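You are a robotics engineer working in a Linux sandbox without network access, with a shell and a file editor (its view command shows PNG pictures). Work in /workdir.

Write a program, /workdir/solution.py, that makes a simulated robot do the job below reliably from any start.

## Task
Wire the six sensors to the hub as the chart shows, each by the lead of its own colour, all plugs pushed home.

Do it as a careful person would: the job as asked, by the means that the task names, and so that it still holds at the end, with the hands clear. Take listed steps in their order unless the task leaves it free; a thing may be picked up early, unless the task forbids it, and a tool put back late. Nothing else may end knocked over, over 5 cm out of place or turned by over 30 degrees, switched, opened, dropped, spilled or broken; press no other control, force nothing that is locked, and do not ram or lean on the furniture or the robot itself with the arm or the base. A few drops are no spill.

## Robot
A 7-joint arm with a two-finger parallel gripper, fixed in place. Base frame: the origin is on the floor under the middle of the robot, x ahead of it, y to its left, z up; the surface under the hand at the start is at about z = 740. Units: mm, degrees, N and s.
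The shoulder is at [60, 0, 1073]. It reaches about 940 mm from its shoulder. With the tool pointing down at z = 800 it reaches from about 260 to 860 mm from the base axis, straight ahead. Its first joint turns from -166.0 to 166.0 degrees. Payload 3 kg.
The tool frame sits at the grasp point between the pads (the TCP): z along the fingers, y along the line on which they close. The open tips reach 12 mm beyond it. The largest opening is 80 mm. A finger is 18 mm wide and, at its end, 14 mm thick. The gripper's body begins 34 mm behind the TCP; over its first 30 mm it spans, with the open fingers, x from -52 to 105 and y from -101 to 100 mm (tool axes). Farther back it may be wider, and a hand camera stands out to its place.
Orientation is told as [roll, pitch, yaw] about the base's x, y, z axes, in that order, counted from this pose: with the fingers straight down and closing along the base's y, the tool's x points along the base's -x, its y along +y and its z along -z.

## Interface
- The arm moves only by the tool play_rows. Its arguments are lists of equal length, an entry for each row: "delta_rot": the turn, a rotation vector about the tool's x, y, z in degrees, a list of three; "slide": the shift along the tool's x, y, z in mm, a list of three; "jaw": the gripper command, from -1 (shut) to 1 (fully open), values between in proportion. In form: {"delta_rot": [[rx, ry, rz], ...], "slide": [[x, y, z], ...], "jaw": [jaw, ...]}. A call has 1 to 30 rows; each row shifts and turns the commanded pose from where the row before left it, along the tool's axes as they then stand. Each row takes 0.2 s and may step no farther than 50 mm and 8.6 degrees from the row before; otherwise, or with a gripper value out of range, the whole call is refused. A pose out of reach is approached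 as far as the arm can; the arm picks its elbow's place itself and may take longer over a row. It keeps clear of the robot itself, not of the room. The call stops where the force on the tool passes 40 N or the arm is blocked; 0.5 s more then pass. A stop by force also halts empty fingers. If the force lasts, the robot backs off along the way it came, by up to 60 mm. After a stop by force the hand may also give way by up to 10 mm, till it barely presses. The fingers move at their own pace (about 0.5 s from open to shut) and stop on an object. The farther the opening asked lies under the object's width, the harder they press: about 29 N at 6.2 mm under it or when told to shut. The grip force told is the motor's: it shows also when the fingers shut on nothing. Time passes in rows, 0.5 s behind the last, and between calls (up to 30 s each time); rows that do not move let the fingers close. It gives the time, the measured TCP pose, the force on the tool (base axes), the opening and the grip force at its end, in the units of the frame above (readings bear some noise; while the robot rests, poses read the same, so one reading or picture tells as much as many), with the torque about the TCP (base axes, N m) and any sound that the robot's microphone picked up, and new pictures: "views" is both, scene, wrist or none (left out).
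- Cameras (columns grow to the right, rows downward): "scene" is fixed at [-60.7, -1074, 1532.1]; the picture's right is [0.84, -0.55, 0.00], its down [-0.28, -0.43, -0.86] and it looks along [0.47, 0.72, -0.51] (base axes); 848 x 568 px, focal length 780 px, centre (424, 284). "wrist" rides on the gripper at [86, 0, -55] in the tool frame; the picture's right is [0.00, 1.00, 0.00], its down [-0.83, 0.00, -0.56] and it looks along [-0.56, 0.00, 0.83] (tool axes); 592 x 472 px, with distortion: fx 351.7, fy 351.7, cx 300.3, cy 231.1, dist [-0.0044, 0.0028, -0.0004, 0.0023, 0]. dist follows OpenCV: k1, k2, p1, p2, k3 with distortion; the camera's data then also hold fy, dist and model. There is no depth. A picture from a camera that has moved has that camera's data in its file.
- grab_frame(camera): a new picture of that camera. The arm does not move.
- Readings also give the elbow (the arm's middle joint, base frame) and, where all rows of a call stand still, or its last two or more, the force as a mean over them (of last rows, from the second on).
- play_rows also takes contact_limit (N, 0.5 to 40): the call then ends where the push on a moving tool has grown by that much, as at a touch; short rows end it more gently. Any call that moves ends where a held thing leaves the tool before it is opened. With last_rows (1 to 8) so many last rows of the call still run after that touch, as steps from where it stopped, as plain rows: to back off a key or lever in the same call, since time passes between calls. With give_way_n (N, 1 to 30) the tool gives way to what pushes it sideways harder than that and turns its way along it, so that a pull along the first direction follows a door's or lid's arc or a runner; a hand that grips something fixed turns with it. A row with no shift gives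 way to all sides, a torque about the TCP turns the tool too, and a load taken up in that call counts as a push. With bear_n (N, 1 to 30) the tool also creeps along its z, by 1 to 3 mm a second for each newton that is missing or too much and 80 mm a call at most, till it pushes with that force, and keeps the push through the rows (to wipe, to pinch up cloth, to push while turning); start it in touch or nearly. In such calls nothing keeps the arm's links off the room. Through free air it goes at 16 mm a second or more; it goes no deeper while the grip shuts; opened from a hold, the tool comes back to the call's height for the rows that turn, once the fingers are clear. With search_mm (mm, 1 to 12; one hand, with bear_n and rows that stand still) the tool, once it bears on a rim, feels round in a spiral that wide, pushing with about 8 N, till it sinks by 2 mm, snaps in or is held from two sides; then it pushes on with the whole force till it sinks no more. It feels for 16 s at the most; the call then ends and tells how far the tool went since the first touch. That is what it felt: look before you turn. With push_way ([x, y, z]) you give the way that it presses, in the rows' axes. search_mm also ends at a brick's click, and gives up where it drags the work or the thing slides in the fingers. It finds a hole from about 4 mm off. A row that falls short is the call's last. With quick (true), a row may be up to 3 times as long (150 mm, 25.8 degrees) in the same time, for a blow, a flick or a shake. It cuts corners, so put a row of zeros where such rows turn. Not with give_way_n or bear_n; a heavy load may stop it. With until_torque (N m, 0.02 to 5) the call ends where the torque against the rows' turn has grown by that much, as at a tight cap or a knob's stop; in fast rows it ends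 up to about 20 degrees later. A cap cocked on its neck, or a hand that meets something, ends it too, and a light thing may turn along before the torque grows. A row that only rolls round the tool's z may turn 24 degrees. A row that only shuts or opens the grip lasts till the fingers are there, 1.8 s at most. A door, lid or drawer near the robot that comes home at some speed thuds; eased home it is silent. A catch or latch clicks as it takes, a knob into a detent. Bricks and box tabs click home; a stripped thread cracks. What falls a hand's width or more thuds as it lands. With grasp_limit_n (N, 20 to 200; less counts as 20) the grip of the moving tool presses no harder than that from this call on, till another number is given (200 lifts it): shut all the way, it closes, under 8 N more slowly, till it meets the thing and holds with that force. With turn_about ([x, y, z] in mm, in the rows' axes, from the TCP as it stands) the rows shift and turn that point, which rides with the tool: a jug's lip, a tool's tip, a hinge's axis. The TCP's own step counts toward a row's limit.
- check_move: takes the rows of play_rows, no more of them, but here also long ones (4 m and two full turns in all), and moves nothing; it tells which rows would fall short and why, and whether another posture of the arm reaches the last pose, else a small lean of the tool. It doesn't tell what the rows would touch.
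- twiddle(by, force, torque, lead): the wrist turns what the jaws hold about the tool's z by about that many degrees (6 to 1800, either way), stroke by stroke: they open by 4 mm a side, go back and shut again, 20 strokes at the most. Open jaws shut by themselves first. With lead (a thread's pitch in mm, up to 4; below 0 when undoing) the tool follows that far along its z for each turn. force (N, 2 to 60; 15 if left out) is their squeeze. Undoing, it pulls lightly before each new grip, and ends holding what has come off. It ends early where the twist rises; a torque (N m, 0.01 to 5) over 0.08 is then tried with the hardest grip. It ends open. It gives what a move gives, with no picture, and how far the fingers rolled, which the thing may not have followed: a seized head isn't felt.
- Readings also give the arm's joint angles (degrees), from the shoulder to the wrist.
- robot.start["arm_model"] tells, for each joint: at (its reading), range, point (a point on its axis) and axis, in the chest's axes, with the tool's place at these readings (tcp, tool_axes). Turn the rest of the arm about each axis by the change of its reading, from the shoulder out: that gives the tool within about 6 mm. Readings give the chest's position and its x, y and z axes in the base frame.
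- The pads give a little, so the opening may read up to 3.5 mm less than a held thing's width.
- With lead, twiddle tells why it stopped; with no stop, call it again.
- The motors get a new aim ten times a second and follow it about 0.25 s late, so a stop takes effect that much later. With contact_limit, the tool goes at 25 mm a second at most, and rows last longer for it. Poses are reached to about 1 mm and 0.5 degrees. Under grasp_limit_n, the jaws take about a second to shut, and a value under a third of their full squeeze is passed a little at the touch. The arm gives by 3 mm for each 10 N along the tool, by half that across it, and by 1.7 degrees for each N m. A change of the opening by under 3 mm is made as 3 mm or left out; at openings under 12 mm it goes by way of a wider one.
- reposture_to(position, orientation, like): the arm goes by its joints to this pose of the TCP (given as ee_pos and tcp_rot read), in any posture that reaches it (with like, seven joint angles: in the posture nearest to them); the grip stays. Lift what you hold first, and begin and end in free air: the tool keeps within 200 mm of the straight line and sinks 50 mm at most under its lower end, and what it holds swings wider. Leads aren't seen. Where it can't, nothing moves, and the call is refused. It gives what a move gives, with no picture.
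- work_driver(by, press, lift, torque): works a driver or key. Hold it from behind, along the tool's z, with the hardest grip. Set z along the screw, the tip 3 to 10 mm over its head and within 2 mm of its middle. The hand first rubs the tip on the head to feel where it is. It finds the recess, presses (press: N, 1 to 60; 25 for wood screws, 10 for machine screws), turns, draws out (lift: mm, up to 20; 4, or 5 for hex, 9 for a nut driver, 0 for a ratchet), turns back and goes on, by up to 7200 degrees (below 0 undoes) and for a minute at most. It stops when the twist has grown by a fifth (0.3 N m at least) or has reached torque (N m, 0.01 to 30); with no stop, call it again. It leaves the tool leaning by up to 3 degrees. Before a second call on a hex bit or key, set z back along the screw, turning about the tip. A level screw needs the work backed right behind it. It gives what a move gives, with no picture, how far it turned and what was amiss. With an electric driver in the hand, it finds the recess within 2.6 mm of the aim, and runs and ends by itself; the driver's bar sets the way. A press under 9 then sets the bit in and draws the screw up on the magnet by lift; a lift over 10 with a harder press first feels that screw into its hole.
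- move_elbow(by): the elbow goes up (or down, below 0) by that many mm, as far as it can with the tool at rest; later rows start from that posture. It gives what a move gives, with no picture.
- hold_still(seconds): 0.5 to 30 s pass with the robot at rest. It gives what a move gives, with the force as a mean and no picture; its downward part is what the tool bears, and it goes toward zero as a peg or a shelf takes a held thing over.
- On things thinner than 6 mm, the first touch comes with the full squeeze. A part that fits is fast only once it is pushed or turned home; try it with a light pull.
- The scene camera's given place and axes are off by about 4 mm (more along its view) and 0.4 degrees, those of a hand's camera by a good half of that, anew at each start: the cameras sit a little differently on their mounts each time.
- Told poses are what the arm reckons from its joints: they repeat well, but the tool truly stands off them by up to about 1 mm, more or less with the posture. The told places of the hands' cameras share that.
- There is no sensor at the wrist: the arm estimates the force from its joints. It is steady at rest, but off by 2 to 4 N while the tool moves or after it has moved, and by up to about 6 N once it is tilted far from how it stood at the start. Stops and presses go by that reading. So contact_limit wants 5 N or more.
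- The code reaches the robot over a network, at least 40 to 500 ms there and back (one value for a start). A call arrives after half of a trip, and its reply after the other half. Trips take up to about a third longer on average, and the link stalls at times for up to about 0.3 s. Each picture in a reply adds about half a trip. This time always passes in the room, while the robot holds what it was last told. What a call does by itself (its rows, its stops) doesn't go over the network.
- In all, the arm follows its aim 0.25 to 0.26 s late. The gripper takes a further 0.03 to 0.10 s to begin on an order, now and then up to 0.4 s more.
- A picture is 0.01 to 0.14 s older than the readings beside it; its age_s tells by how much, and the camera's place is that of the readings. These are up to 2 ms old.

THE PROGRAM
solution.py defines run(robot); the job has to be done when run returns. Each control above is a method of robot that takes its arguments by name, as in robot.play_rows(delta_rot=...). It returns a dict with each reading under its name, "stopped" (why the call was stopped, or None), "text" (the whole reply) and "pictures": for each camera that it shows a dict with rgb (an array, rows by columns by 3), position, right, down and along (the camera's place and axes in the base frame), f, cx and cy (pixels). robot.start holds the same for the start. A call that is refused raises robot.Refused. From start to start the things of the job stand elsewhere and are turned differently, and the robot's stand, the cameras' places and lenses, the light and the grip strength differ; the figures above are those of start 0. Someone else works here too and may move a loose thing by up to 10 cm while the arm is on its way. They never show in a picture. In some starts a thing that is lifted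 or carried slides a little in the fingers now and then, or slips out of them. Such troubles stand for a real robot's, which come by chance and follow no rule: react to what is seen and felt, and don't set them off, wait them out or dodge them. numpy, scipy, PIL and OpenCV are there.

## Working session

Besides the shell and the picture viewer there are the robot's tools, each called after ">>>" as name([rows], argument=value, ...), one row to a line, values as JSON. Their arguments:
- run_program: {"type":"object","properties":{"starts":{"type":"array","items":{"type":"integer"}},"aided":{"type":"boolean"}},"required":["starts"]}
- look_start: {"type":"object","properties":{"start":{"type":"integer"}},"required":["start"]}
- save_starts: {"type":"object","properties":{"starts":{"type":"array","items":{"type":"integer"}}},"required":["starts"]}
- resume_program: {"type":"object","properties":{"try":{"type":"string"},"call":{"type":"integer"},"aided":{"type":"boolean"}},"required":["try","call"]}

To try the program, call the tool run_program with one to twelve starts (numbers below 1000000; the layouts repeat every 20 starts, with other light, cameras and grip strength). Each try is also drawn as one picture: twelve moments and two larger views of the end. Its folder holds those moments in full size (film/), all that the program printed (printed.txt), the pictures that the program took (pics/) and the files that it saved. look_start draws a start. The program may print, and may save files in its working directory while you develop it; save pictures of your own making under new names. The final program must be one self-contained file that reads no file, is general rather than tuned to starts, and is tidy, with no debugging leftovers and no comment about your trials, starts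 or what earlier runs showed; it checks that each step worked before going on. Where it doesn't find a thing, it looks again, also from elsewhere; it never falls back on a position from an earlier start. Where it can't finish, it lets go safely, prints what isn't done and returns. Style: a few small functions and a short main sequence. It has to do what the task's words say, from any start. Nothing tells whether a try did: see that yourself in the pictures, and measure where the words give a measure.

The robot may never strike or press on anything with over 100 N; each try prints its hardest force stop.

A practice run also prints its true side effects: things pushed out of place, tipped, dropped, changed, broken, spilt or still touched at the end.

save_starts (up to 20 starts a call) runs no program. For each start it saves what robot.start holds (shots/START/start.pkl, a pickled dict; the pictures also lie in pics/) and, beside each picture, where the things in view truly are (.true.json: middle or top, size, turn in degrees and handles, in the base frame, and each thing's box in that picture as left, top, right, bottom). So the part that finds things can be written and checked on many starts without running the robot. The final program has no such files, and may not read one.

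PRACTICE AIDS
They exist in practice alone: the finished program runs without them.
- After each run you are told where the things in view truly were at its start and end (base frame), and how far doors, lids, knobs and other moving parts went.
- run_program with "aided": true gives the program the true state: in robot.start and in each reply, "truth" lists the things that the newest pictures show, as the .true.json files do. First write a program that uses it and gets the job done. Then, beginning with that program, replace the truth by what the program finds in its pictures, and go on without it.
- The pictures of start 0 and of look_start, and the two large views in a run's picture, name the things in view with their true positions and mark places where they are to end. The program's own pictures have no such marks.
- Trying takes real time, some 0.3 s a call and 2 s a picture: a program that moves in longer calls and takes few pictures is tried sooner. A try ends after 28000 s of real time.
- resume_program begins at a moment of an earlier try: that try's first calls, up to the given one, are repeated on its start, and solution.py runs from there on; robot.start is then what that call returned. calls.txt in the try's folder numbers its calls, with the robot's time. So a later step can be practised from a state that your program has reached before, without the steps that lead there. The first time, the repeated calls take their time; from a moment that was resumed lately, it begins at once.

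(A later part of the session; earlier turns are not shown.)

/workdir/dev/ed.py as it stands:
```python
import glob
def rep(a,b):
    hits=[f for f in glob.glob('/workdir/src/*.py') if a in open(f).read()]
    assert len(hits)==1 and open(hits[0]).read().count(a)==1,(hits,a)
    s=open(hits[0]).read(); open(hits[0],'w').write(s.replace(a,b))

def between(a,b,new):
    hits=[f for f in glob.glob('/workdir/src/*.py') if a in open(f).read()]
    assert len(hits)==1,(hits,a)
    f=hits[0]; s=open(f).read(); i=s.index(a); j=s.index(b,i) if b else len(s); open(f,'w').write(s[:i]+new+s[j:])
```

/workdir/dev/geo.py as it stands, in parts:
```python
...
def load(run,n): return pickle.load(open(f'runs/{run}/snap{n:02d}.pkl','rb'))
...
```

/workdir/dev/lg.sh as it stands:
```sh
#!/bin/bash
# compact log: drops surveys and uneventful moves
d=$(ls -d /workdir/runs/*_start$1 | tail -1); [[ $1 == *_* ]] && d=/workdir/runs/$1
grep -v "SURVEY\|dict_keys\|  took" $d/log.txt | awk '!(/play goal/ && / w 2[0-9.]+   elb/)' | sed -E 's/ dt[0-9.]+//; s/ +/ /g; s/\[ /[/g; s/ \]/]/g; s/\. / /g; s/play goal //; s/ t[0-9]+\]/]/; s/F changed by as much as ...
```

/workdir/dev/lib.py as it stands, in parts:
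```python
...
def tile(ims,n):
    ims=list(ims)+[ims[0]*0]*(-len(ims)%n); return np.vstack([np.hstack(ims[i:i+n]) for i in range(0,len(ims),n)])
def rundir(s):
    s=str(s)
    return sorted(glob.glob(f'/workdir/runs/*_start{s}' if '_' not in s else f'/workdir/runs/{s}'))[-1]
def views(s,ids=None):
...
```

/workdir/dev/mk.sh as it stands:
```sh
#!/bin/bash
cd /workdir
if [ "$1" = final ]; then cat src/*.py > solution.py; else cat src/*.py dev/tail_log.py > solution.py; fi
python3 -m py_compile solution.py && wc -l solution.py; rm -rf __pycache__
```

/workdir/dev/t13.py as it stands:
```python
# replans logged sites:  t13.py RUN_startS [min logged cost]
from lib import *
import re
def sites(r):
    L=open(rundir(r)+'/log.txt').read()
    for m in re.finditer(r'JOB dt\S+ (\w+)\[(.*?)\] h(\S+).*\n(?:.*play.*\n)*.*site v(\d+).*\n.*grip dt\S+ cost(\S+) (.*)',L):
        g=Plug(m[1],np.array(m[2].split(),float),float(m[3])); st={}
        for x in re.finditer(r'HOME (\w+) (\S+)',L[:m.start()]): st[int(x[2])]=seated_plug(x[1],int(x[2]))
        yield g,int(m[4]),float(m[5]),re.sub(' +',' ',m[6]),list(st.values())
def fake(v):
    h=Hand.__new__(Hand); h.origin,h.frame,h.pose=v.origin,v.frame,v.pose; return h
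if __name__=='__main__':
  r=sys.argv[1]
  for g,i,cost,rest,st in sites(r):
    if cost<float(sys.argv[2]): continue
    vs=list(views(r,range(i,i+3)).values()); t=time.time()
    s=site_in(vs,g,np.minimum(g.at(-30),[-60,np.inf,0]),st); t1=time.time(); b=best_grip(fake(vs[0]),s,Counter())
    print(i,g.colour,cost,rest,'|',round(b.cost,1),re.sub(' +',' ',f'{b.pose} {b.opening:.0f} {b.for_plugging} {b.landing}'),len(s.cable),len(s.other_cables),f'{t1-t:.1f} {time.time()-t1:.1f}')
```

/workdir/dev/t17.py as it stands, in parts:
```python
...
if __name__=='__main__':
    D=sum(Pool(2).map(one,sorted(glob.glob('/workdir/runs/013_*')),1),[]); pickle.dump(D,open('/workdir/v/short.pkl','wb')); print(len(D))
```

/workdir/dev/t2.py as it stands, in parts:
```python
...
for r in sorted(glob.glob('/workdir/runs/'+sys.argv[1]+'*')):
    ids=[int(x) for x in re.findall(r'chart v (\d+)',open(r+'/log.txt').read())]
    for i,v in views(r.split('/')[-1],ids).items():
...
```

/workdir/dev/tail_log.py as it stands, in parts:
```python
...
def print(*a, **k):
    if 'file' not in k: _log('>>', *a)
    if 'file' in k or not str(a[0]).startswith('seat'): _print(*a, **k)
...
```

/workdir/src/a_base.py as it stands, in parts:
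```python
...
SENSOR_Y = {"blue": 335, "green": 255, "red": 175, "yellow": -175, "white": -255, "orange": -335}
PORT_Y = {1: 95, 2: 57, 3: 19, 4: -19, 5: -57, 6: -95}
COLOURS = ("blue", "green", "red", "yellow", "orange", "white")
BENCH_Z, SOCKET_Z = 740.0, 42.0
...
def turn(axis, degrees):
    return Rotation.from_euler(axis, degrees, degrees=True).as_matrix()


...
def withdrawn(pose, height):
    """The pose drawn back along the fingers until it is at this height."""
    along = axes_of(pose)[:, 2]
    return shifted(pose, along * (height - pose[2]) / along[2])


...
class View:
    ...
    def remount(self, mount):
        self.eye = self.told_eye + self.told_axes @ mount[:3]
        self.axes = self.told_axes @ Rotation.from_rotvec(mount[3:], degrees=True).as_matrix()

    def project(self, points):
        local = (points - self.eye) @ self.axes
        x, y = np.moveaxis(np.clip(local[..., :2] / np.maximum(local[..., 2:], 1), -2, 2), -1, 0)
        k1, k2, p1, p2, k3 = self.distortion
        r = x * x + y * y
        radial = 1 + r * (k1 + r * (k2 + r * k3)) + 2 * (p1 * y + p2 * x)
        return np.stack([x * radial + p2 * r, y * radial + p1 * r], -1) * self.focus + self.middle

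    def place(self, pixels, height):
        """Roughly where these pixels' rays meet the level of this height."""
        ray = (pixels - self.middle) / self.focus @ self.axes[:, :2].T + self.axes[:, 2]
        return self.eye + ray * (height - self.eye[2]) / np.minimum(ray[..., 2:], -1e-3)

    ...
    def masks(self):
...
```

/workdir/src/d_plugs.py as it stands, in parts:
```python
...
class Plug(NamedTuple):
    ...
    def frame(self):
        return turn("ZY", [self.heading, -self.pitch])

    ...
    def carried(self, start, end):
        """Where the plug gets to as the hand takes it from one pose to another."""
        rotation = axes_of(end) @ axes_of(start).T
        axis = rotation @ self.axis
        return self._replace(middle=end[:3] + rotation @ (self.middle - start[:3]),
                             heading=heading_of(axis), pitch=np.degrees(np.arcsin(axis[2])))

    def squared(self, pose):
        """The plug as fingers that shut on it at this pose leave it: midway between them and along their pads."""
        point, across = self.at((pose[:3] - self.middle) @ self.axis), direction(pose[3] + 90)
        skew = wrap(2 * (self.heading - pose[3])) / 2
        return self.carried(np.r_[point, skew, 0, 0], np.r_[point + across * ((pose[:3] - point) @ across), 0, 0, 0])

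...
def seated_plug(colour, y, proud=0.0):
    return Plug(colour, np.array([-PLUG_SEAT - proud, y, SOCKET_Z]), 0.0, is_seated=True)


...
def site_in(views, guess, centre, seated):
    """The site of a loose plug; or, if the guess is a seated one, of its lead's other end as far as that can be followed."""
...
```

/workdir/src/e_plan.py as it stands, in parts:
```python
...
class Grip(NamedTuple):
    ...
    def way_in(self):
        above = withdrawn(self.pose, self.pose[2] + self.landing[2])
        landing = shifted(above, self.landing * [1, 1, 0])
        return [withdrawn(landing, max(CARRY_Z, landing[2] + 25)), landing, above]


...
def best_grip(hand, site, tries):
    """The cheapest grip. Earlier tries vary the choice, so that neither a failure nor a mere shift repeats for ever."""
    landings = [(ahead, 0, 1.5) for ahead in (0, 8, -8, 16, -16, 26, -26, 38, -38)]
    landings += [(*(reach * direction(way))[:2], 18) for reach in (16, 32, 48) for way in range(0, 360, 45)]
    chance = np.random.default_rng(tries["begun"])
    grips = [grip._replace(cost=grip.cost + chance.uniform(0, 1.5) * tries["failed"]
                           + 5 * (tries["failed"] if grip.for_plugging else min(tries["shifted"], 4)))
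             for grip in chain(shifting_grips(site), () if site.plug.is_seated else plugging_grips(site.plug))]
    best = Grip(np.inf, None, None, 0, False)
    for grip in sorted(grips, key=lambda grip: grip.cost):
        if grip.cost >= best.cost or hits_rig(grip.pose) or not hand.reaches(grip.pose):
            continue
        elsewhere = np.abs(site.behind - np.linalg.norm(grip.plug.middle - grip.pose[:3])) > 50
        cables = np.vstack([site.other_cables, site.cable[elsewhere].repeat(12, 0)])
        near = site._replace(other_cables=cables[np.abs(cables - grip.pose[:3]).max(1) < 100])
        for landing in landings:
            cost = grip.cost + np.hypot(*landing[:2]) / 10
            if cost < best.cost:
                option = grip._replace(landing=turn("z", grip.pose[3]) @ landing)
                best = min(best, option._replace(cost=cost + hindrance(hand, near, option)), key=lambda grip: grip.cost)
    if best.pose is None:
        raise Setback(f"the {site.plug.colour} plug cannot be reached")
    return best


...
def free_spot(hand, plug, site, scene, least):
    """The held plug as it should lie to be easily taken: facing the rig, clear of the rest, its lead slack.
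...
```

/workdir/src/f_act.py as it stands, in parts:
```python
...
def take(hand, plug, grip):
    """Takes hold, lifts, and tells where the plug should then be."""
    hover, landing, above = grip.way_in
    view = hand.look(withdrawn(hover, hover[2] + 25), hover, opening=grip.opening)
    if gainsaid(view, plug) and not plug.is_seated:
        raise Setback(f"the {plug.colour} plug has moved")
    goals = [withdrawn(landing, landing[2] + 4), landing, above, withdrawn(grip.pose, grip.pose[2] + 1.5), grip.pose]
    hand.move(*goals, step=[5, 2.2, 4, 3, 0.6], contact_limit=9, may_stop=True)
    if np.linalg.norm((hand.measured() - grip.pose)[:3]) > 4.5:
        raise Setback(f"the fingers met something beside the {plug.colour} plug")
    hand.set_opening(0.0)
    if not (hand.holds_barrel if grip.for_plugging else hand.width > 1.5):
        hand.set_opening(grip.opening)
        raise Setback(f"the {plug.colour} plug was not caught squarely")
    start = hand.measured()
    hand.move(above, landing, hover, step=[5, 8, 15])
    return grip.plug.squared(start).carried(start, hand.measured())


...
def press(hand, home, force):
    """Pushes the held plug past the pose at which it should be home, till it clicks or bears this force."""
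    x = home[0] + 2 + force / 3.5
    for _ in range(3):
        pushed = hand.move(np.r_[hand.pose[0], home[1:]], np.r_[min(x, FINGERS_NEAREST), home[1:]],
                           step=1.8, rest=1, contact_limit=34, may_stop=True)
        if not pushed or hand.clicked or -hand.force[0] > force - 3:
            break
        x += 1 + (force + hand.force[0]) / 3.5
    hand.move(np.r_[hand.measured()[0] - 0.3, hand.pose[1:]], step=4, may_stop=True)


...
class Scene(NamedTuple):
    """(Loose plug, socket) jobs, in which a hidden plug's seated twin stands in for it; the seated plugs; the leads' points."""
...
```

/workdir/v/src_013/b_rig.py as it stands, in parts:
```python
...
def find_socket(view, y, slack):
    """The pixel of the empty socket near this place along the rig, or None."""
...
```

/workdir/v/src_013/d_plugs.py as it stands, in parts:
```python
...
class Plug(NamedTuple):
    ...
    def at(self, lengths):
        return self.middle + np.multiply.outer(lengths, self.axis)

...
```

View /workdir/v/a.png

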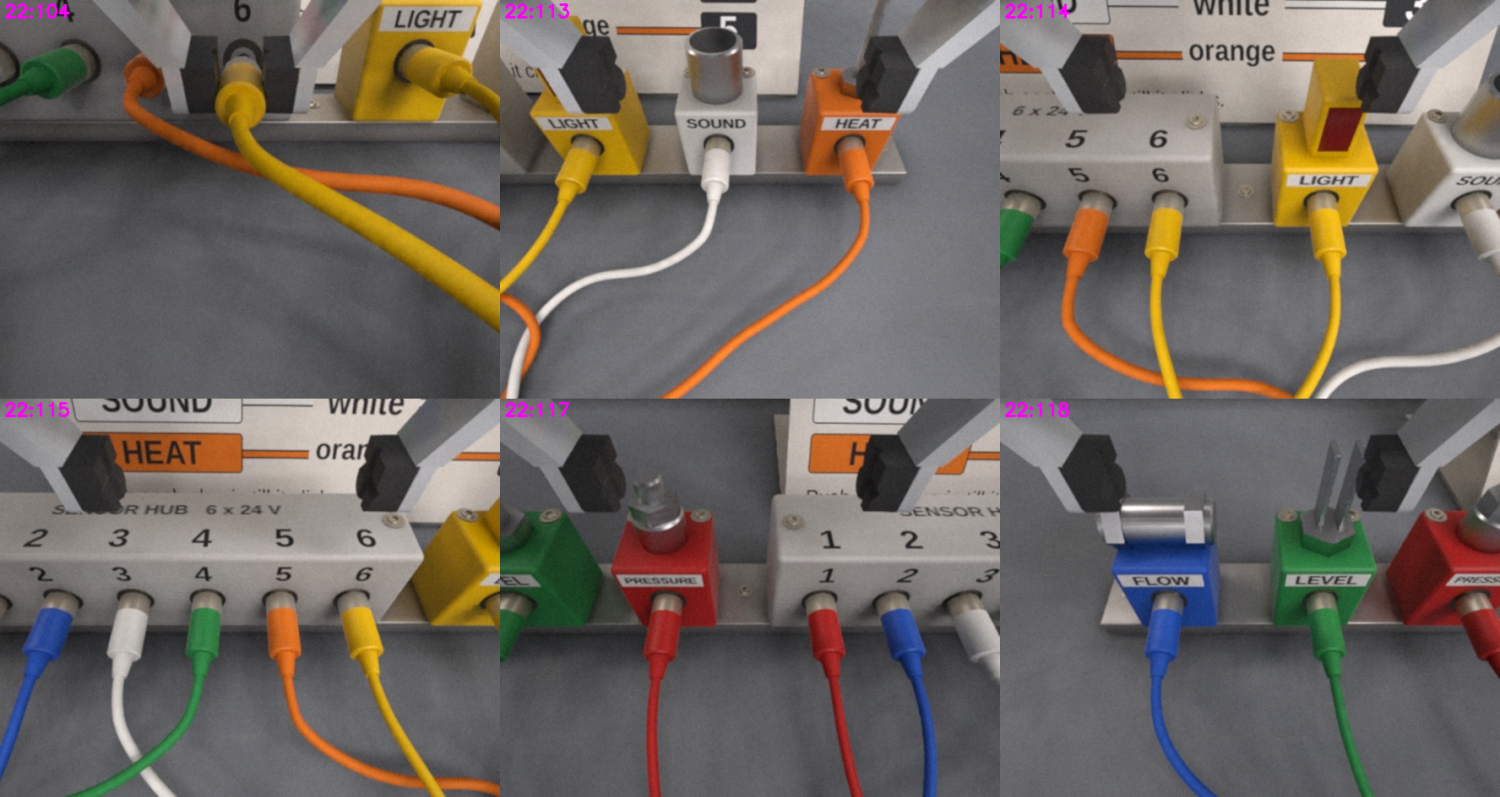

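```bash
cd /workdir && for d in runs/009_* runs/013_*; do echo -n "$(basename $d | sed 's/start//') z$(grep -m1 ' rig ' $d/log.txt | sed -E 's/.*rig \[ *[-0-9.]+ +[-0-9.]+ +([0-9.]+) *\].*/\1/') touches $(dev/lg.sh $(basename $d) 200 | grep -E '^\[[0-9]+\] \[[-0-9.]+ [-0-9.]+ 1[3-5]\.?[0-9]? ' | grep -c 'LIM\|limit');  "; done; dev/mk.sh; python3 dev/t13.py 013_start18 14 2>&1 | head -14
```

```text
009_1 z740.3 touches 0;  009_10 z740.8 touches 0;  009_11 z740.3 touches 0;  009_13 z739.6 touches 0;  009_15 z740.3 touches 0;  009_16 z740.8 touches 0;  009_17 z740.7 touches 0;  009_18 z740. touches 3;  009_2 z739.7 touches 0;  009_3 z740.7 touches 0;  009_6 z740.8 touches 0;  009_8 z740.2 touches 0;  013_12 z740.9 touches 0;  013_14 z742.6 touches 0;  013_16 z740.7 touches 0;  013_18 z740.1 touches 1;  013_19 z739.5 touches 0;  013_22 z740.2 touches 0;  013_30 z740.1 touches 0;  013_33 z740. touches 2;  013_37 z738.6 touches 3;  013_4 z740.6 touches 0;  013_7 z740.4 touches 0;  013_9 z739.8 touches 1;  1295 solution.py
77 orange 21.0 [-195.5 -130.5 13.9 -9. 6. 0. ] 26 False [0. 0. 1.5] | 19.1 [-194.1 -131.2 13.9 -32.4 6. 0. ] 16 False [0. 0. 1.5] 30 4408 2.2 6.4
84 orange 23.7 [-194.9 -143.1 14.1 -18.3 -8. 0. ] 16 False [0. 0. 1.5] | 19.2 [-195.1 -143. 14.1 -18.7 -8. 0. ] 16 False [0. 0. 1.5] 30 4926 2.4 9.9
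91 orange 28.5 [-196.7 -147.1 13.9 -13.7 6. 0. ] 16 False [0. 0. 1.5] | 19.0 [-196.6 -147. 13.9 -13.7 6. 0. ] 16 False [0. 0. 1.5] 32 4963 2.5 9.9
98 orange 33.7 [-193.4 -144.6 14.1 -15.4 -8. 0. ] 16 False [0. 0. 1.5] | 19.1 [-193.4 -144.7 14.1 -15.9 -8. 0. ] 16 False [0. 0. 1.5] 32 4775 2.2 10.7
129 orange 15.0 [-177.3 -227.7 13.9 -27.4 6. 0. ] 16 False [0. 0. 1.5] | 15.3 [-177.4 -227.7 13.9 -27.4 6. 0. ] 16 False [0. 0. 1.5] 27 5736 2.1 4.4
144 yellow 16.7 [-121.4 -87.3 31.7 -11.2 -8. 0. ] 16 False [0. 0. 1.5] | 16.6 [-122.2 -87.3 32.2 -12.6 6. 0. ] 16 False [0. 0. 1.5] 32 6033 3.8 1.2
151 yellow 21.2 [-118.9 -88.1 32.9 -3.3 6. 0. ] 16 False [0. 0. 1.5] | 16.5 [-118.9 -88.1 32.9 -4. 6. 0. ] 16 False [0. 0. 1.5] 32 6694 5.1 1.3
164 yellow 25.0 [-72.5 -99.9 15.8 -7.6 6. 0. ] 16 False [0. 0. 1.5] | 16.0 [-81.4 -99.2 15.3 -3.1 -8. 0. ] 16 False [0. 0. 1.5] 34 6087 3.5 0.1
171 yellow 14.7 [-125.8 -106.1 14.1 4.1 -8. 0. ] 16 False [0. 0. 1.5] | 15.0 [-125.7 -106. 14.1 4. -8. 0. ] 16 False [0. 0. 1.5] 34 6072 3.5 4.7
178 yellow 19.2 [-120.4 -133.9 19.4 1. 6. 0. ] 16 False [0. 0. 1.5] | 14.5 [-120.4 -133.8 19.4 0.2 6. 0. ] 16 False [0. 0. 1.5] 28 5672 2.5 8.7
185 yellow 24.2 [-120.3 -133.7 16.3 2. 6. 0. ] 16 False [0. 0. 1.5] | 14.5 [-120.2 -133.7 16.3 1.5 6. 0. ] 16 False [0. 0. 1.5] 34 5681 2.4 8.5
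192 yellow 29.2 [-140.8 -123.1 16.9 -0.4 6. 0. ] 16 False [0. 0. 1.5] | 14.5 [-140.7 -123.1 16.9 -0.4 6. 0. ] 16 False [0. 0. 1.5] 34 5240 2.8 4.6
199 yellow 35.9 [-191.9 -120.3 15.2 -9.1 6. 0. ] 16 False [0. 0. 1.5] | 16.2 [-191.9 -120.3 15.1 -9.5 6. 0. ] 16 False [0. 0. 1.5] 29 5170 2.5 5.4
206 yellow 34.3 [-100.7 -168.1 16.8 5.9 -8. 0. ] 16 False [0. 0. 1.5] | 14.6 [-100.7 -168.1 16.9 5.9 -8. 0. ] 16 False [0. 0. 1.5] 30 4910 3.4 4.0ls: cannot access '/workdir/runs/*_start009_start1': No such file or directory
ls: cannot access '/workdir/runs/*_start009_start10': No such file or directory
ls: cannot access '/workdir/runs/*_start009_start11': No such file or directory
ls: cannot access '/workdir/runs/*_start009_start13': No such file or directory
ls: cannot access '/workdir/runs/*_start009_start15': No such file or directory
ls: cannot access '/workdir/runs/*_start009_start16': No such file or directory
ls: cannot access '/workdir/runs/*_start009_start17': No such file or directory
ls: cannot access '/workdir/runs/*_start009_start18': No such file or directory
ls: cannot access '/workdir/runs/*_start009_start2': No such file or directory
ls: cannot access '/workdir/runs/*_start009_start3': No such file or directory
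ls: cannot access '/workdir/runs/*_start009_start6': No such file or directory
ls: cannot access '/workdir/runs/*_start009_start8': No such file or directory
ls: cannot access '/workdir/runs/*_start013_start12': No such file or directory
ls: cannot access '/workdir/runs/*_start013_start14': No such file or directory
ls: cannot access '/workdir/runs/*_start013_start16': No such file or directory
ls: cannot access '/workdir/runs/*_start013_start18': No such file or directory
ls: cannot access '/workdir/runs/*_start013_start19': No such file or directory
ls: cannot access '/workdir/runs/*_start013_start22': No such file or directory
ls: cannot access '/workdir/runs/*_start013_start30': No such file or directory
ls: cannot access '/workdir/runs/*_start013_start33': No such file or directory
ls: cannot access '/workdir/runs/*_start013_start37': No such file or directory
ls: cannot access '/workdir/runs/*_start013_start4': No such file or directory
ls: cannot access '/workdir/runs/*_start013_start7': No such file or directory
ls: cannot access '/workdir/runs/*_start013_start9': No such file or directory
```

```bash
cd /workdir && cat dev/t11.py; python3 - <<'E'
import glob,pickle,json,numpy as np
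C=[];Z=[]
for f in glob.glob('shots/*/start.pkl'):
    s=pickle.load(open(f,'rb')); C.append(s['chest position'])
    for j in glob.glob(f[:-9]+'pics/*scene.true.json'):
        T=json.load(open(j)); T=T if isinstance(T,list) else T.get('things',T)
        Z.append(np.median([t['centre'][2] for t in T if t['name'].endswith('plug')]))
print(len(C),np.min(C,0),np.max(C,0),min(Z),max(Z))
E
```

```text
from lib import *
import re
for s in sys.argv[2:]:
    s=sys.argv[1]+'_start'+s; V=views(s); L=open(rundir(s)+'/log.txt').read()
    seat={}
    for v in V.values():
        if v.id<10: continue
        for t in v.truth or []:
            if 'plug' in t['name']:
                m=(np.array(t['centre'])-v.origin)@v.frame
                for y in [*SENSOR_Y.values(),*PORT_Y.values()]:
                    d=m-[-16,y,42]
                    if np.linalg.norm(d)<4.5: seat.setdefault(y,[]).append(d)
    print(s,' '.join(f"{y}{np.median(d,0)}" for y,d in sorted(seat.items()) if y in(-335,-255,-175,-95,19,175,335)).replace('  ',' '))
    H=np.array([[float(x) for x in m.split()] for m in re.findall(r'held.*TRUE d\[(.*?)\]',L)]); E=np.array([[float(x) for x in m.split()] for m in re.findall(r'held.*exp d \[(.*?)\]',L)])
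    print('    held true d',np.median(H,0),'exp d',np.median(E,0))
print(t)
20 [-1.0000e-01 -2.0000e-01  1.0728e+03] [3.0000e-01 1.0000e-01 1.0732e+03] 747.0 747.0
```

```bash
cd /workdir && cat > dev/t21.py <<'E'
# refit the frame with different priors on the bench height; error of seated true plugs
from lib import *
import re
for d in sorted(glob.glob('/workdir/runs/013_*')):
    s=d.split('/')[-1]; L=open(d+'/log.txt').read(); c=int(re.search(r'chart v (\d+)',L)[1])
    V=views(s,set(range(c-6,c+1))|set(range(c+10,150,2))); w=V[c]; seat={}
    for v in V.values():
        if v.id>c:
          for t in v.truth or []:
            if 'plug' in t['name']:
                m=(np.array(t['centre'])-v.origin)@v.frame
                for y in [*SENSOR_Y.values(),*PORT_Y.values()]:
                    if np.linalg.norm(m-[-16,y,42])<5.5: seat.setdefault(y,[]).append(t['centre'])
    vs=[V[i] for i in range(c-6,c)]; out=[]
    S=[(v,y,p) for v,y in product(vs,[*SENSOR_Y.values(),*PORT_Y.values()]) if (p:=find_socket(v,y,14)) is not None]
    for sz,sm in ((20,4),(1.5,4),(0.7,4)):
        def mis(x):
            for v in vs: v.remount(x[4:])
            return np.r_[np.ravel([v.project(x[:3]+turn('z',x[3])@[0,y,SOCKET_Z])-p for v,y,p in S]),x[2]/sz,x[4:7]/sm,x[7:]/.5]
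        x=least_squares(mis,least_squares(mis,np.zeros(10),loss='soft_l1').x,loss='cauchy').x
        o=vs[0].origin+vs[0].frame@x[:3]; F=vs[0].frame@turn('z',x[3])
        E=np.array([(np.median(c,0)-o)@F-[-16,y,42] for y,c in seat.items()]); out.append(f"{E.mean(0)} m{x[4:7]}")
    print(s[9:],len(S),' | '.join(out).replace('  ',' '))
E
python3 dev/t21.py
```

```text
12 24 [-0. -0.2 -0.8] m[ 0.1 -0.1 1.5] | [-0. -0.2 -0.9] m[ 0.1 -0.  1.4] | [-0. -0.2 -1.1] m[0.1 0.1 1.3]
14 24 [-0.1 0.6 -2.5] m[ 0.5 1.1 -1.4] | [-0.1 0.6 -2.3] m[ 0.6 1. -1.4] | [-0.1 0.6 -2.3] m[ 0.6 0.9 -1.3]
16 23 [-0.3 0.3 -0.7] m[ -2.9 -0.6 -10.1] | [-0.3 0.3 -0.6] m[ -2.9 -0.6 -10.1] | [-0.3 0.3 -0.6] m[ -2.9 -0.6 -10.1]
18 24 [ 0.  1.6 -0.1] m[-0.5 1.8 -1.4] | [0. 1.6 0.1] m[-0.5 1.7 -1.3] | [0. 1.5 0.1] m[-0.5 1.7 -1.3]
19 24 [0.1 0.4 0.4] m[-0.3 0.4 1.4] | [0.1 0.4 0.4] m[-0.3 0.4 1.4] | [0.1 0.4 0.4] m[-0.3 0.3 1.4]
22 24 [ 0.9 -1. -0.3] m[-0.9 -0.8 2.8] | [ 0.9 -1. -0.4] m[-0.9 -0.6 2.7] | [ 0.9 -1. -0.5] m[-0.9 -0.6 2.6]
30 24 [-0.3 0.8 -0.1] m[ 2.3 2. -1.4] | [-0.3 0.8 0.1] m[ 2.3 1.9 -1.3] | [-0.3 0.8 0.1] m[ 2.3 1.8 -1.2]
33 24 [-0.5 0.7 -0.1] m[ 0.8 -0.6 2.1] | [-0.5 0.7 -0.3] m[ 0.8 -0.5 2. ] | [-0.5 0.7 -0.5] m[ 0.9 -0.4 1.9]
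37 24 [-0.1 0.5 1.4] m[ 0.2 -2.4 4. ] | [-0.1 0.5 1.3] m[ 0.2 -2.3 4. ] | [-0.1 0.5 1.3] m[ 0.2 -2.3 3.9]
4 24 [-1.2 0. -0.6] m[ 1.8 1.8 -3. ] | [-1.2 0. -0.4] m[ 1.8 1.7 -2.9] | [-1.2 0. -0.4] m[ 1.8 1.7 -2.9]
7 24 [ 0.3 -0.1 -0.4] m[-0.4 -0.5 1.6] | [ 0.3 -0.1 -0.6] m[-0.4 -0.4 1.5] | [ 0.3 -0.1 -0.8] m[-0.3 -0.3 1.4]
9 24 [ 0.4 0.6 -0.2] m[-0.3 -0.3 3.2] | [ 0.4 0.6 -0.3] m[-0.3 -0.1 3.1] | [ 0.4 0.6 -0.5] m[-0.3 -0.  3. ]
```

```bash
cd /workdir && sed -i 's/((20,4),(1.5,4),(0.7,4))/((20,4),(.3,4),(0.1,4))/; s/x\[2\]\/sz/(x[2]+vs[0].origin[2]-740)\/sz/; s/m{x\[4:7\]}/m{x[4:7]} r{np.sqrt(np.mean(mis(x)[:-7]**2)):.2f}/' dev/t21.py && python3 dev/t21.py
```

```text
12 24 [-0. -0.2 -0.8] m[ 0.1 -0.1 1.5] r0.27 | [-0. -0.3 -0.1] m[ 0.1 -0.7 1.9] r0.30 | [-0. -0.3 0.1] m[ 0.1 -0.8 2. ] r0.32
14 24 [-0.1 0.6 -2.5] m[ 0.5 1.1 -1.4] r0.46 | [-0.1 0.6 -2.2] m[ 0.6 0.9 -1.3] r0.47 | [ 0.1 -0.1 0.1] m[ 1. -0.9 0.1] r0.78
16 23 [-0.3 0.3 -0.7] m[ -2.9 -0.6 -10.1] r0.24 | [-0.3 0.3 -0.1] m[-2.9 -1. -9.8] r0.27 | [-0.3 0.3 -0. ] m[-2.9 -1.1 -9.7] r0.28
18 24 [ 0.  1.6 -0.1] m[-0.5 1.8 -1.4] r0.33 | [ 0.  1.6 -0. ] m[-0.5 1.8 -1.4] r0.33 | [ 0.  1.6 -0. ] m[-0.5 1.8 -1.3] r0.33
19 24 [0.1 0.4 0.4] m[-0.3 0.4 1.4] r0.40 | [ 0.  0.4 -0. ] m[-0.3 0.6 1.2] r0.41 | [ 0.  0.4 -0.1] m[-0.3 0.7 1.1] r0.41
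22 24 [ 0.9 -1. -0.3] m[-0.9 -0.8 2.8] r0.34 | [ 1. -1. -0.1] m[-0.9 -0.9 2.9] r0.34 | [ 1. -1. -0.1] m[-0.9 -0.9 2.9] r0.35
30 24 [-0.3 0.8 -0.1] m[ 2.3 2. -1.4] r0.37 | [-0.3 0.8 -0. ] m[ 2.3 1.9 -1.3] r0.37 | [-0.3 0.8 -0. ] m[ 2.3 1.9 -1.3] r0.37
33 24 [-0.5 0.7 -0.1] m[ 0.8 -0.6 2.1] r0.45 | [-0.4 0.7 -0.1] m[ 0.8 -0.6 2.1] r0.45 | [-0.4 0.7 -0.1] m[ 0.8 -0.6 2.1] r0.45
37 24 [-0.1 0.5 1.4] m[ 0.2 -2.4 4.1] r0.36 | [-0.1 0.5 0.8] m[ 0.2 -2.  3.6] r0.39 | [-0.2 0.6 0. ] m[ 0.1 -1.5 3.1] r0.49
4 24 [-1.2 0. -0.6] m[ 1.8 1.8 -3. ] r0.30 | [-1.1 0. -0.1] m[ 1.8 1.5 -2.7] r0.32 | [-1.1 -0. -0. ] m[ 1.8 1.4 -2.7] r0.33
7 24 [ 0.3 -0.1 -0.4] m[-0.4 -0.6 1.6] r0.34 | [ 0.3 -0.1 -0.1] m[-0.4 -0.8 1.8] r0.34 | [ 0.3 -0.1 -0. ] m[-0.4 -0.8 1.9] r0.35
9 24 [ 0.4 0.6 -0.2] m[-0.3 -0.3 3.2] r0.25 | [ 0.4 0.6 -0.3] m[-0.3 -0.2 3.1] r0.25 | [ 0.4 0.6 -0.3] m[-0.3 -0.1 3.1] r0.25
```

```bash
cd /workdir && for s in 14 37 18 12; do echo "== $s"; grep -E "held|site v" runs/013_start$s/log.txt | grep TRUE | sed -E 's/.*(held|site).*TRUE d\[ *([-0-9.]+) +([-0-9.]+) +([-0-9.]+) *\].*/\1 \2 \3 \4/' | python3 -c "
import sys,numpy as np
R=[l.split() for l in sys.stdin]
for k in('held','site'):
    A=np.array([r[1:] for r in R if r[0]==k],float); print(k,np.median(A,0),'z:',A[:14,2])"; grep held runs/013_start$s/log.txt | sed -E 's/.*exp d \[ *[-0-9.]+ +[-0-9.]+ +([-0-9.]+).*/\1/' | tr '\n' ' '; echo; done
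```

```text
== 14
held [-1.1   0.45 -2.45] z: [-2.1 -2.3 -2.9 -2.9 -2.6 -2.7 -2.8 -0.1 -0.1  0.1]
site [-0.8  0.5 -1.5] z: [-2.8 -1.5 -3.  -2.1 -1.7 -2.4 -1.6 -1.4 -2.8 -1.5 -0.6  0.9 -0.1  0.6]
-0.3 -1. 0. 0.1 -0.3 -1.3 0.1 0.2 [206 t588]     play goal [-34.  -56.7  53.1   0.1  22.5  -0. ] off [11.7  0.7 -2.6 -0.7 -1.9 -1.6] F [0.  1.  0.9] w 13.3 row 3: it sank and bears again, or is held from two sides; the c snap elb 1190   -0.2 [226 t638]     play goal [-34.1 -94.4  52.4  -0.1  17.    0. ] off [ 9.7 -0.4 -1.2  0.1 -2.7  0.7] F [ 1.5 -0.5 -1.8] w 13.0 row 3: it sank and bears again, or is held from two sides; the c snap elb 1167   -0.3 0.1 1.6 
== 37
held [-0.3  0.2  1.4] z: [ 1.3 -0.5  0.3  1.9  1.7  1.5  1.   2.1  0.7  1.5]
site [-0.05  0.4   1.6 ] z: [0.4 1.9 0.9 1.6 1.5 1.9 0.5 1.4 2.3 1.6 1.6 1.7 1.6 1.9]
-0.4 -2.6 -1.8 [75 t211]     play goal [ -35.2 -335.3   49.2   -0.1   12.5    0.1] off [ 5.4 -0.1  2.3  0.2 -0.6  0.1] F [-2.8 -0.6  0. ] w 13.8 row 3: it sank and bears again, or is held from two sides; the c  elb 1108   0.1 0.1 -0.4 -0.2 -0.3 -0.4 0.2 [231 t619]     play goal [-33.5 -57.2  51.3  -0.   21.8   0. ] off [10.3 -0.6  0.9  0.8 -1.3  0.3] F [-0.4 -1.7  0.1] w 13.6 row 3: it sank and bears again, or is held from two sides; the c snap elb 1222  [-113.5, -51.8, 135.6, 107.9, 82.7, 35.2, -77.5] 0.1 0.1 [284 t766]     play goal [-33.5 -95.3  50.5  -0.   17.6  -0. ] off [10.7  1.   1.3 -2.  -1.3  0.7] F [-2.3 -0.3  0.6] w 13.8 row 3: it sank and bears again, or is held from two sides; the c snap elb 1203   
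== 18
held [-0.2  1.2 -0.4] z: [-0.4 -0.5 -0.  -0.2 -0.1 -0.7 -0.1  0.1 -2.4 -1.4  0.3 -1.3 -0.8  0.3]
site [ 0.3  1.5 -0.2] z: [-1.  -0.8 -0.2 -0.8  0.2 -0.1 -0.9 -0.1 -2.3 -0.2 -0.9 -1.  -0.4 -0.1]
0.3 -0.2 0.2 -0.9 -0.1 0.1 -0.2 0.3 -0.6 1. -0.6 -0.5 -0.2 [492 t1454]     play goal [-36.  -56.3  51.8   0.   16.9  -0.1] off [ 7.9 -1.1  2.   1.9 -1.3 -0.6] F [-0.   3.1 -0.1] w 13.7 row 3: it sank and bears again, or is held from two sides; the c  elb 1281   -0.2 [682 t1954]     play goal [ -28.4 -174.1   48.6   -0.1   17.2    0. ] off [ 8.9  0.1  1.2  0.1 -2.1  0.2] F [-3.7  1.   1.4] w 14.1 row 3: it sank and bears again, or is held from two sides; the c snap elb 1229   0.5 1.1 [779 t2216]     play goal [-34.2 -95.1  51.8   0.    9.4   0. ] off [ 7.3 -0.9 -0.1  3.4 -2.4 -0.3] F [-4.2  0.3 -0.3] w 13.7 row 3: it sank and bears again, or is held from two sides; the c  elb 1268   1.4 -0.8 [1000 t2810]     play goal [-31.3  19.2  45.3  -0.1  17.3   0. ] off [ 9.9  1.4  1.  -1.6 -1.7  0.6] F [-1.6  1.7  0.6] w 13.9 row 3: it sank and bears again, or is held from two sides; the c snap elb 1281   1. 
== 12
held [-0.8  0.2 -0.9] z: [-1.3 -0.9 -1.1 -0.7 -1.8 -0.4 -1.1 -0.2 -0.4 -0.9 -0.7]
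site [-0.6 -0.2 -1.1] z: [-1.6 -0.6 -1.5 -1.8 -0.4 -1.3 -1.5 -0.8 -0.5 -0.2 -1.1 -1.2 -0.4]
-0.6 0.2 -0.5 -0.3 0.2 -0.4 0.3 -1.3 -0. 0.2 3.7 -0.2 0.2 
```

```bash
cd /workdir && cat > dev/e1.py <<'E'
from ed import *
rep("withdrawn(grip.pose, grip.pose[2] + 1.5), grip.pose]","withdrawn(grip.pose, grip.pose[2] + 2), grip.pose]")
rep("landings = [(ahead, 0, 1.5) for","landings = [(ahead, 0, 2) for")
rep("step=1.8, rest=1, contact_limit=34,","step=1.8, rest=1, contact_limit=force + 9,")
E
(cd dev; python3 e1.py); sed -i 's#^d=$(ls -d /workdir/runs/\*_start$1 #d=$(ls -d /workdir/runs/*_start$1 2>/dev/null #' dev/lg.sh; cat > dev/t22.py <<'E'
from lib import *
from t13 import fake
import re
ims=[]
W={**{y:c for c,y in SENSOR_Y.items()},95:'red',57:'blue',19:'white',-19:'green',-57:'orange',-95:'yellow'}
def seats(r,i):
    st={}
    for l in open(rundir(r)+'/log.txt'):
        m=re.search(r'(?:SURVEY|SEATS) v(\d+)',l)
        if m and int(m[1])>=i: break
        if m:=re.search(r'HOME (\w+) (\S+)',l): st[int(m[2])]=1
        if 'SEATS' in l: st={int(y):1 for y in re.findall(r' [a-z](-?\d+):',l)}
    return [seated_plug(W[y],y) for y in st]
for r,i,g in (('013_start33',228,seated_plug('red',175)),('013_start4',221,seated_plug('orange',-335)),('013_start33',228,Plug('red',np.array([-21,98,7.]),14)),('013_start18',77,Plug('orange',np.array([-111,-230,7.]),-60)),('013_start18',178,Plug('yellow',np.array([-78,-135,7.]),-3)),('013_start18',248,Plug('white',np.array([-38,-220,7.]),-115))):
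    V=views(r,range(i-3,i+3)); vs=[V[k] for k in range(i,i+3)]; st=seats(r,i); h=fake(vs[0])
    sc=Scene([],st,{})
    for c in COLOURS:
        P=np.vstack([v.place(np.argwhere(v.masks[c])[::7,::-1],5) for v in list(V.values())[:3]]); sc.leads[c]=P[P[:,0]<-10]
    ce=np.minimum(g.at(-30),[-60,np.inf,0])
    if g.is_seated: ce[:2]=-100,ce[1]+np.clip(np.median(sc.leads[g.colour][:,1]-ce[1]),-100,100)
    s=site_in(vs,g,ce,st); im=V[i+1].rgb[:,:,::-1].copy(); Pj=lambda X:V[i+1].project(X).round().astype(int)
    for q in Pj(s.cable): cv2.circle(im,tuple(q),2,(255,0,255),-1)
    try:
        t=time.time(); b=best_grip(h,s,Counter()); h.pose=b.way_in[0]; p=b.plug.squared(b.pose).carried(b.pose,h.pose); t1=time.time(); sp=free_spot(h,p,s,sc,45); be=np.linalg.norm(p.middle-h.pose[:3])
        print(r,i,'hidden',round(s.hidden),'cost',round(b.cost),b.pose,'behind',round(be),'spot',sp.middle,round(sp.heading),'hold',sp.at(-be),round(t1-t,1),round(time.time()-t1,1))
        cv2.circle(im,tuple(Pj(b.pose[:3]-[0,0,8])),9,(255,255,0),2); cv2.arrowedLine(im,tuple(Pj(sp.at(-be))),tuple(Pj(sp.middle)),(0,0,0),2)
    except Setback as e: print(r,e,len(s.cable),s.hidden)
    ims.append(im[::-1,::-1])
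cv2.imwrite('/workdir/v/a.png',cv2.resize(tile(ims,3),None,fx=.8,fy=.8,interpolation=cv2.INTER_AREA))
E
python3 dev/t22.py
```

```text
013_start33 228 hidden 12 cost 22 [-138.2    8.3   20.   -21.9    6.     0. ] behind 187 spot [-70.7  68.2   7.4] -37 hold [-220.   180.6    7.4] 1.4 0.2
013_start4 221 hidden 26 cost 46 [ -49.6 -330.1   46.9   16.7    6.     0. ] behind 194 spot [ -34.1 -307.5    7.4] 41 hold [-180.  -435.6    7.4] 0.3 0.2
013_start33 228 hidden 0 cost 31 [-107.2    6.2   28.1   12.7   -8.     0. ] behind 178 spot [-68.  102.4   7.4] -24 hold [-230.   176.     7.4] 2.7 0.2
013_start18 77 hidden 0 cost 16 [-132.4 -194.4   13.9  -59.9    6.     0. ] behind 42 spot [ -90.  -141.6    7.4] 0 hold [-132.2 -141.6    7.4] 3.7 0.2
013_start18 178 hidden 0 cost 14 [-120.5 -133.4   18.9    1.8    6.     0. ] behind 42 spot [-160.  -233.5    7.4] 0 hold [-202.  -233.5    7.4] 8.3 0.2
013_start18 the white plug cannot be reached 32 0.0
```

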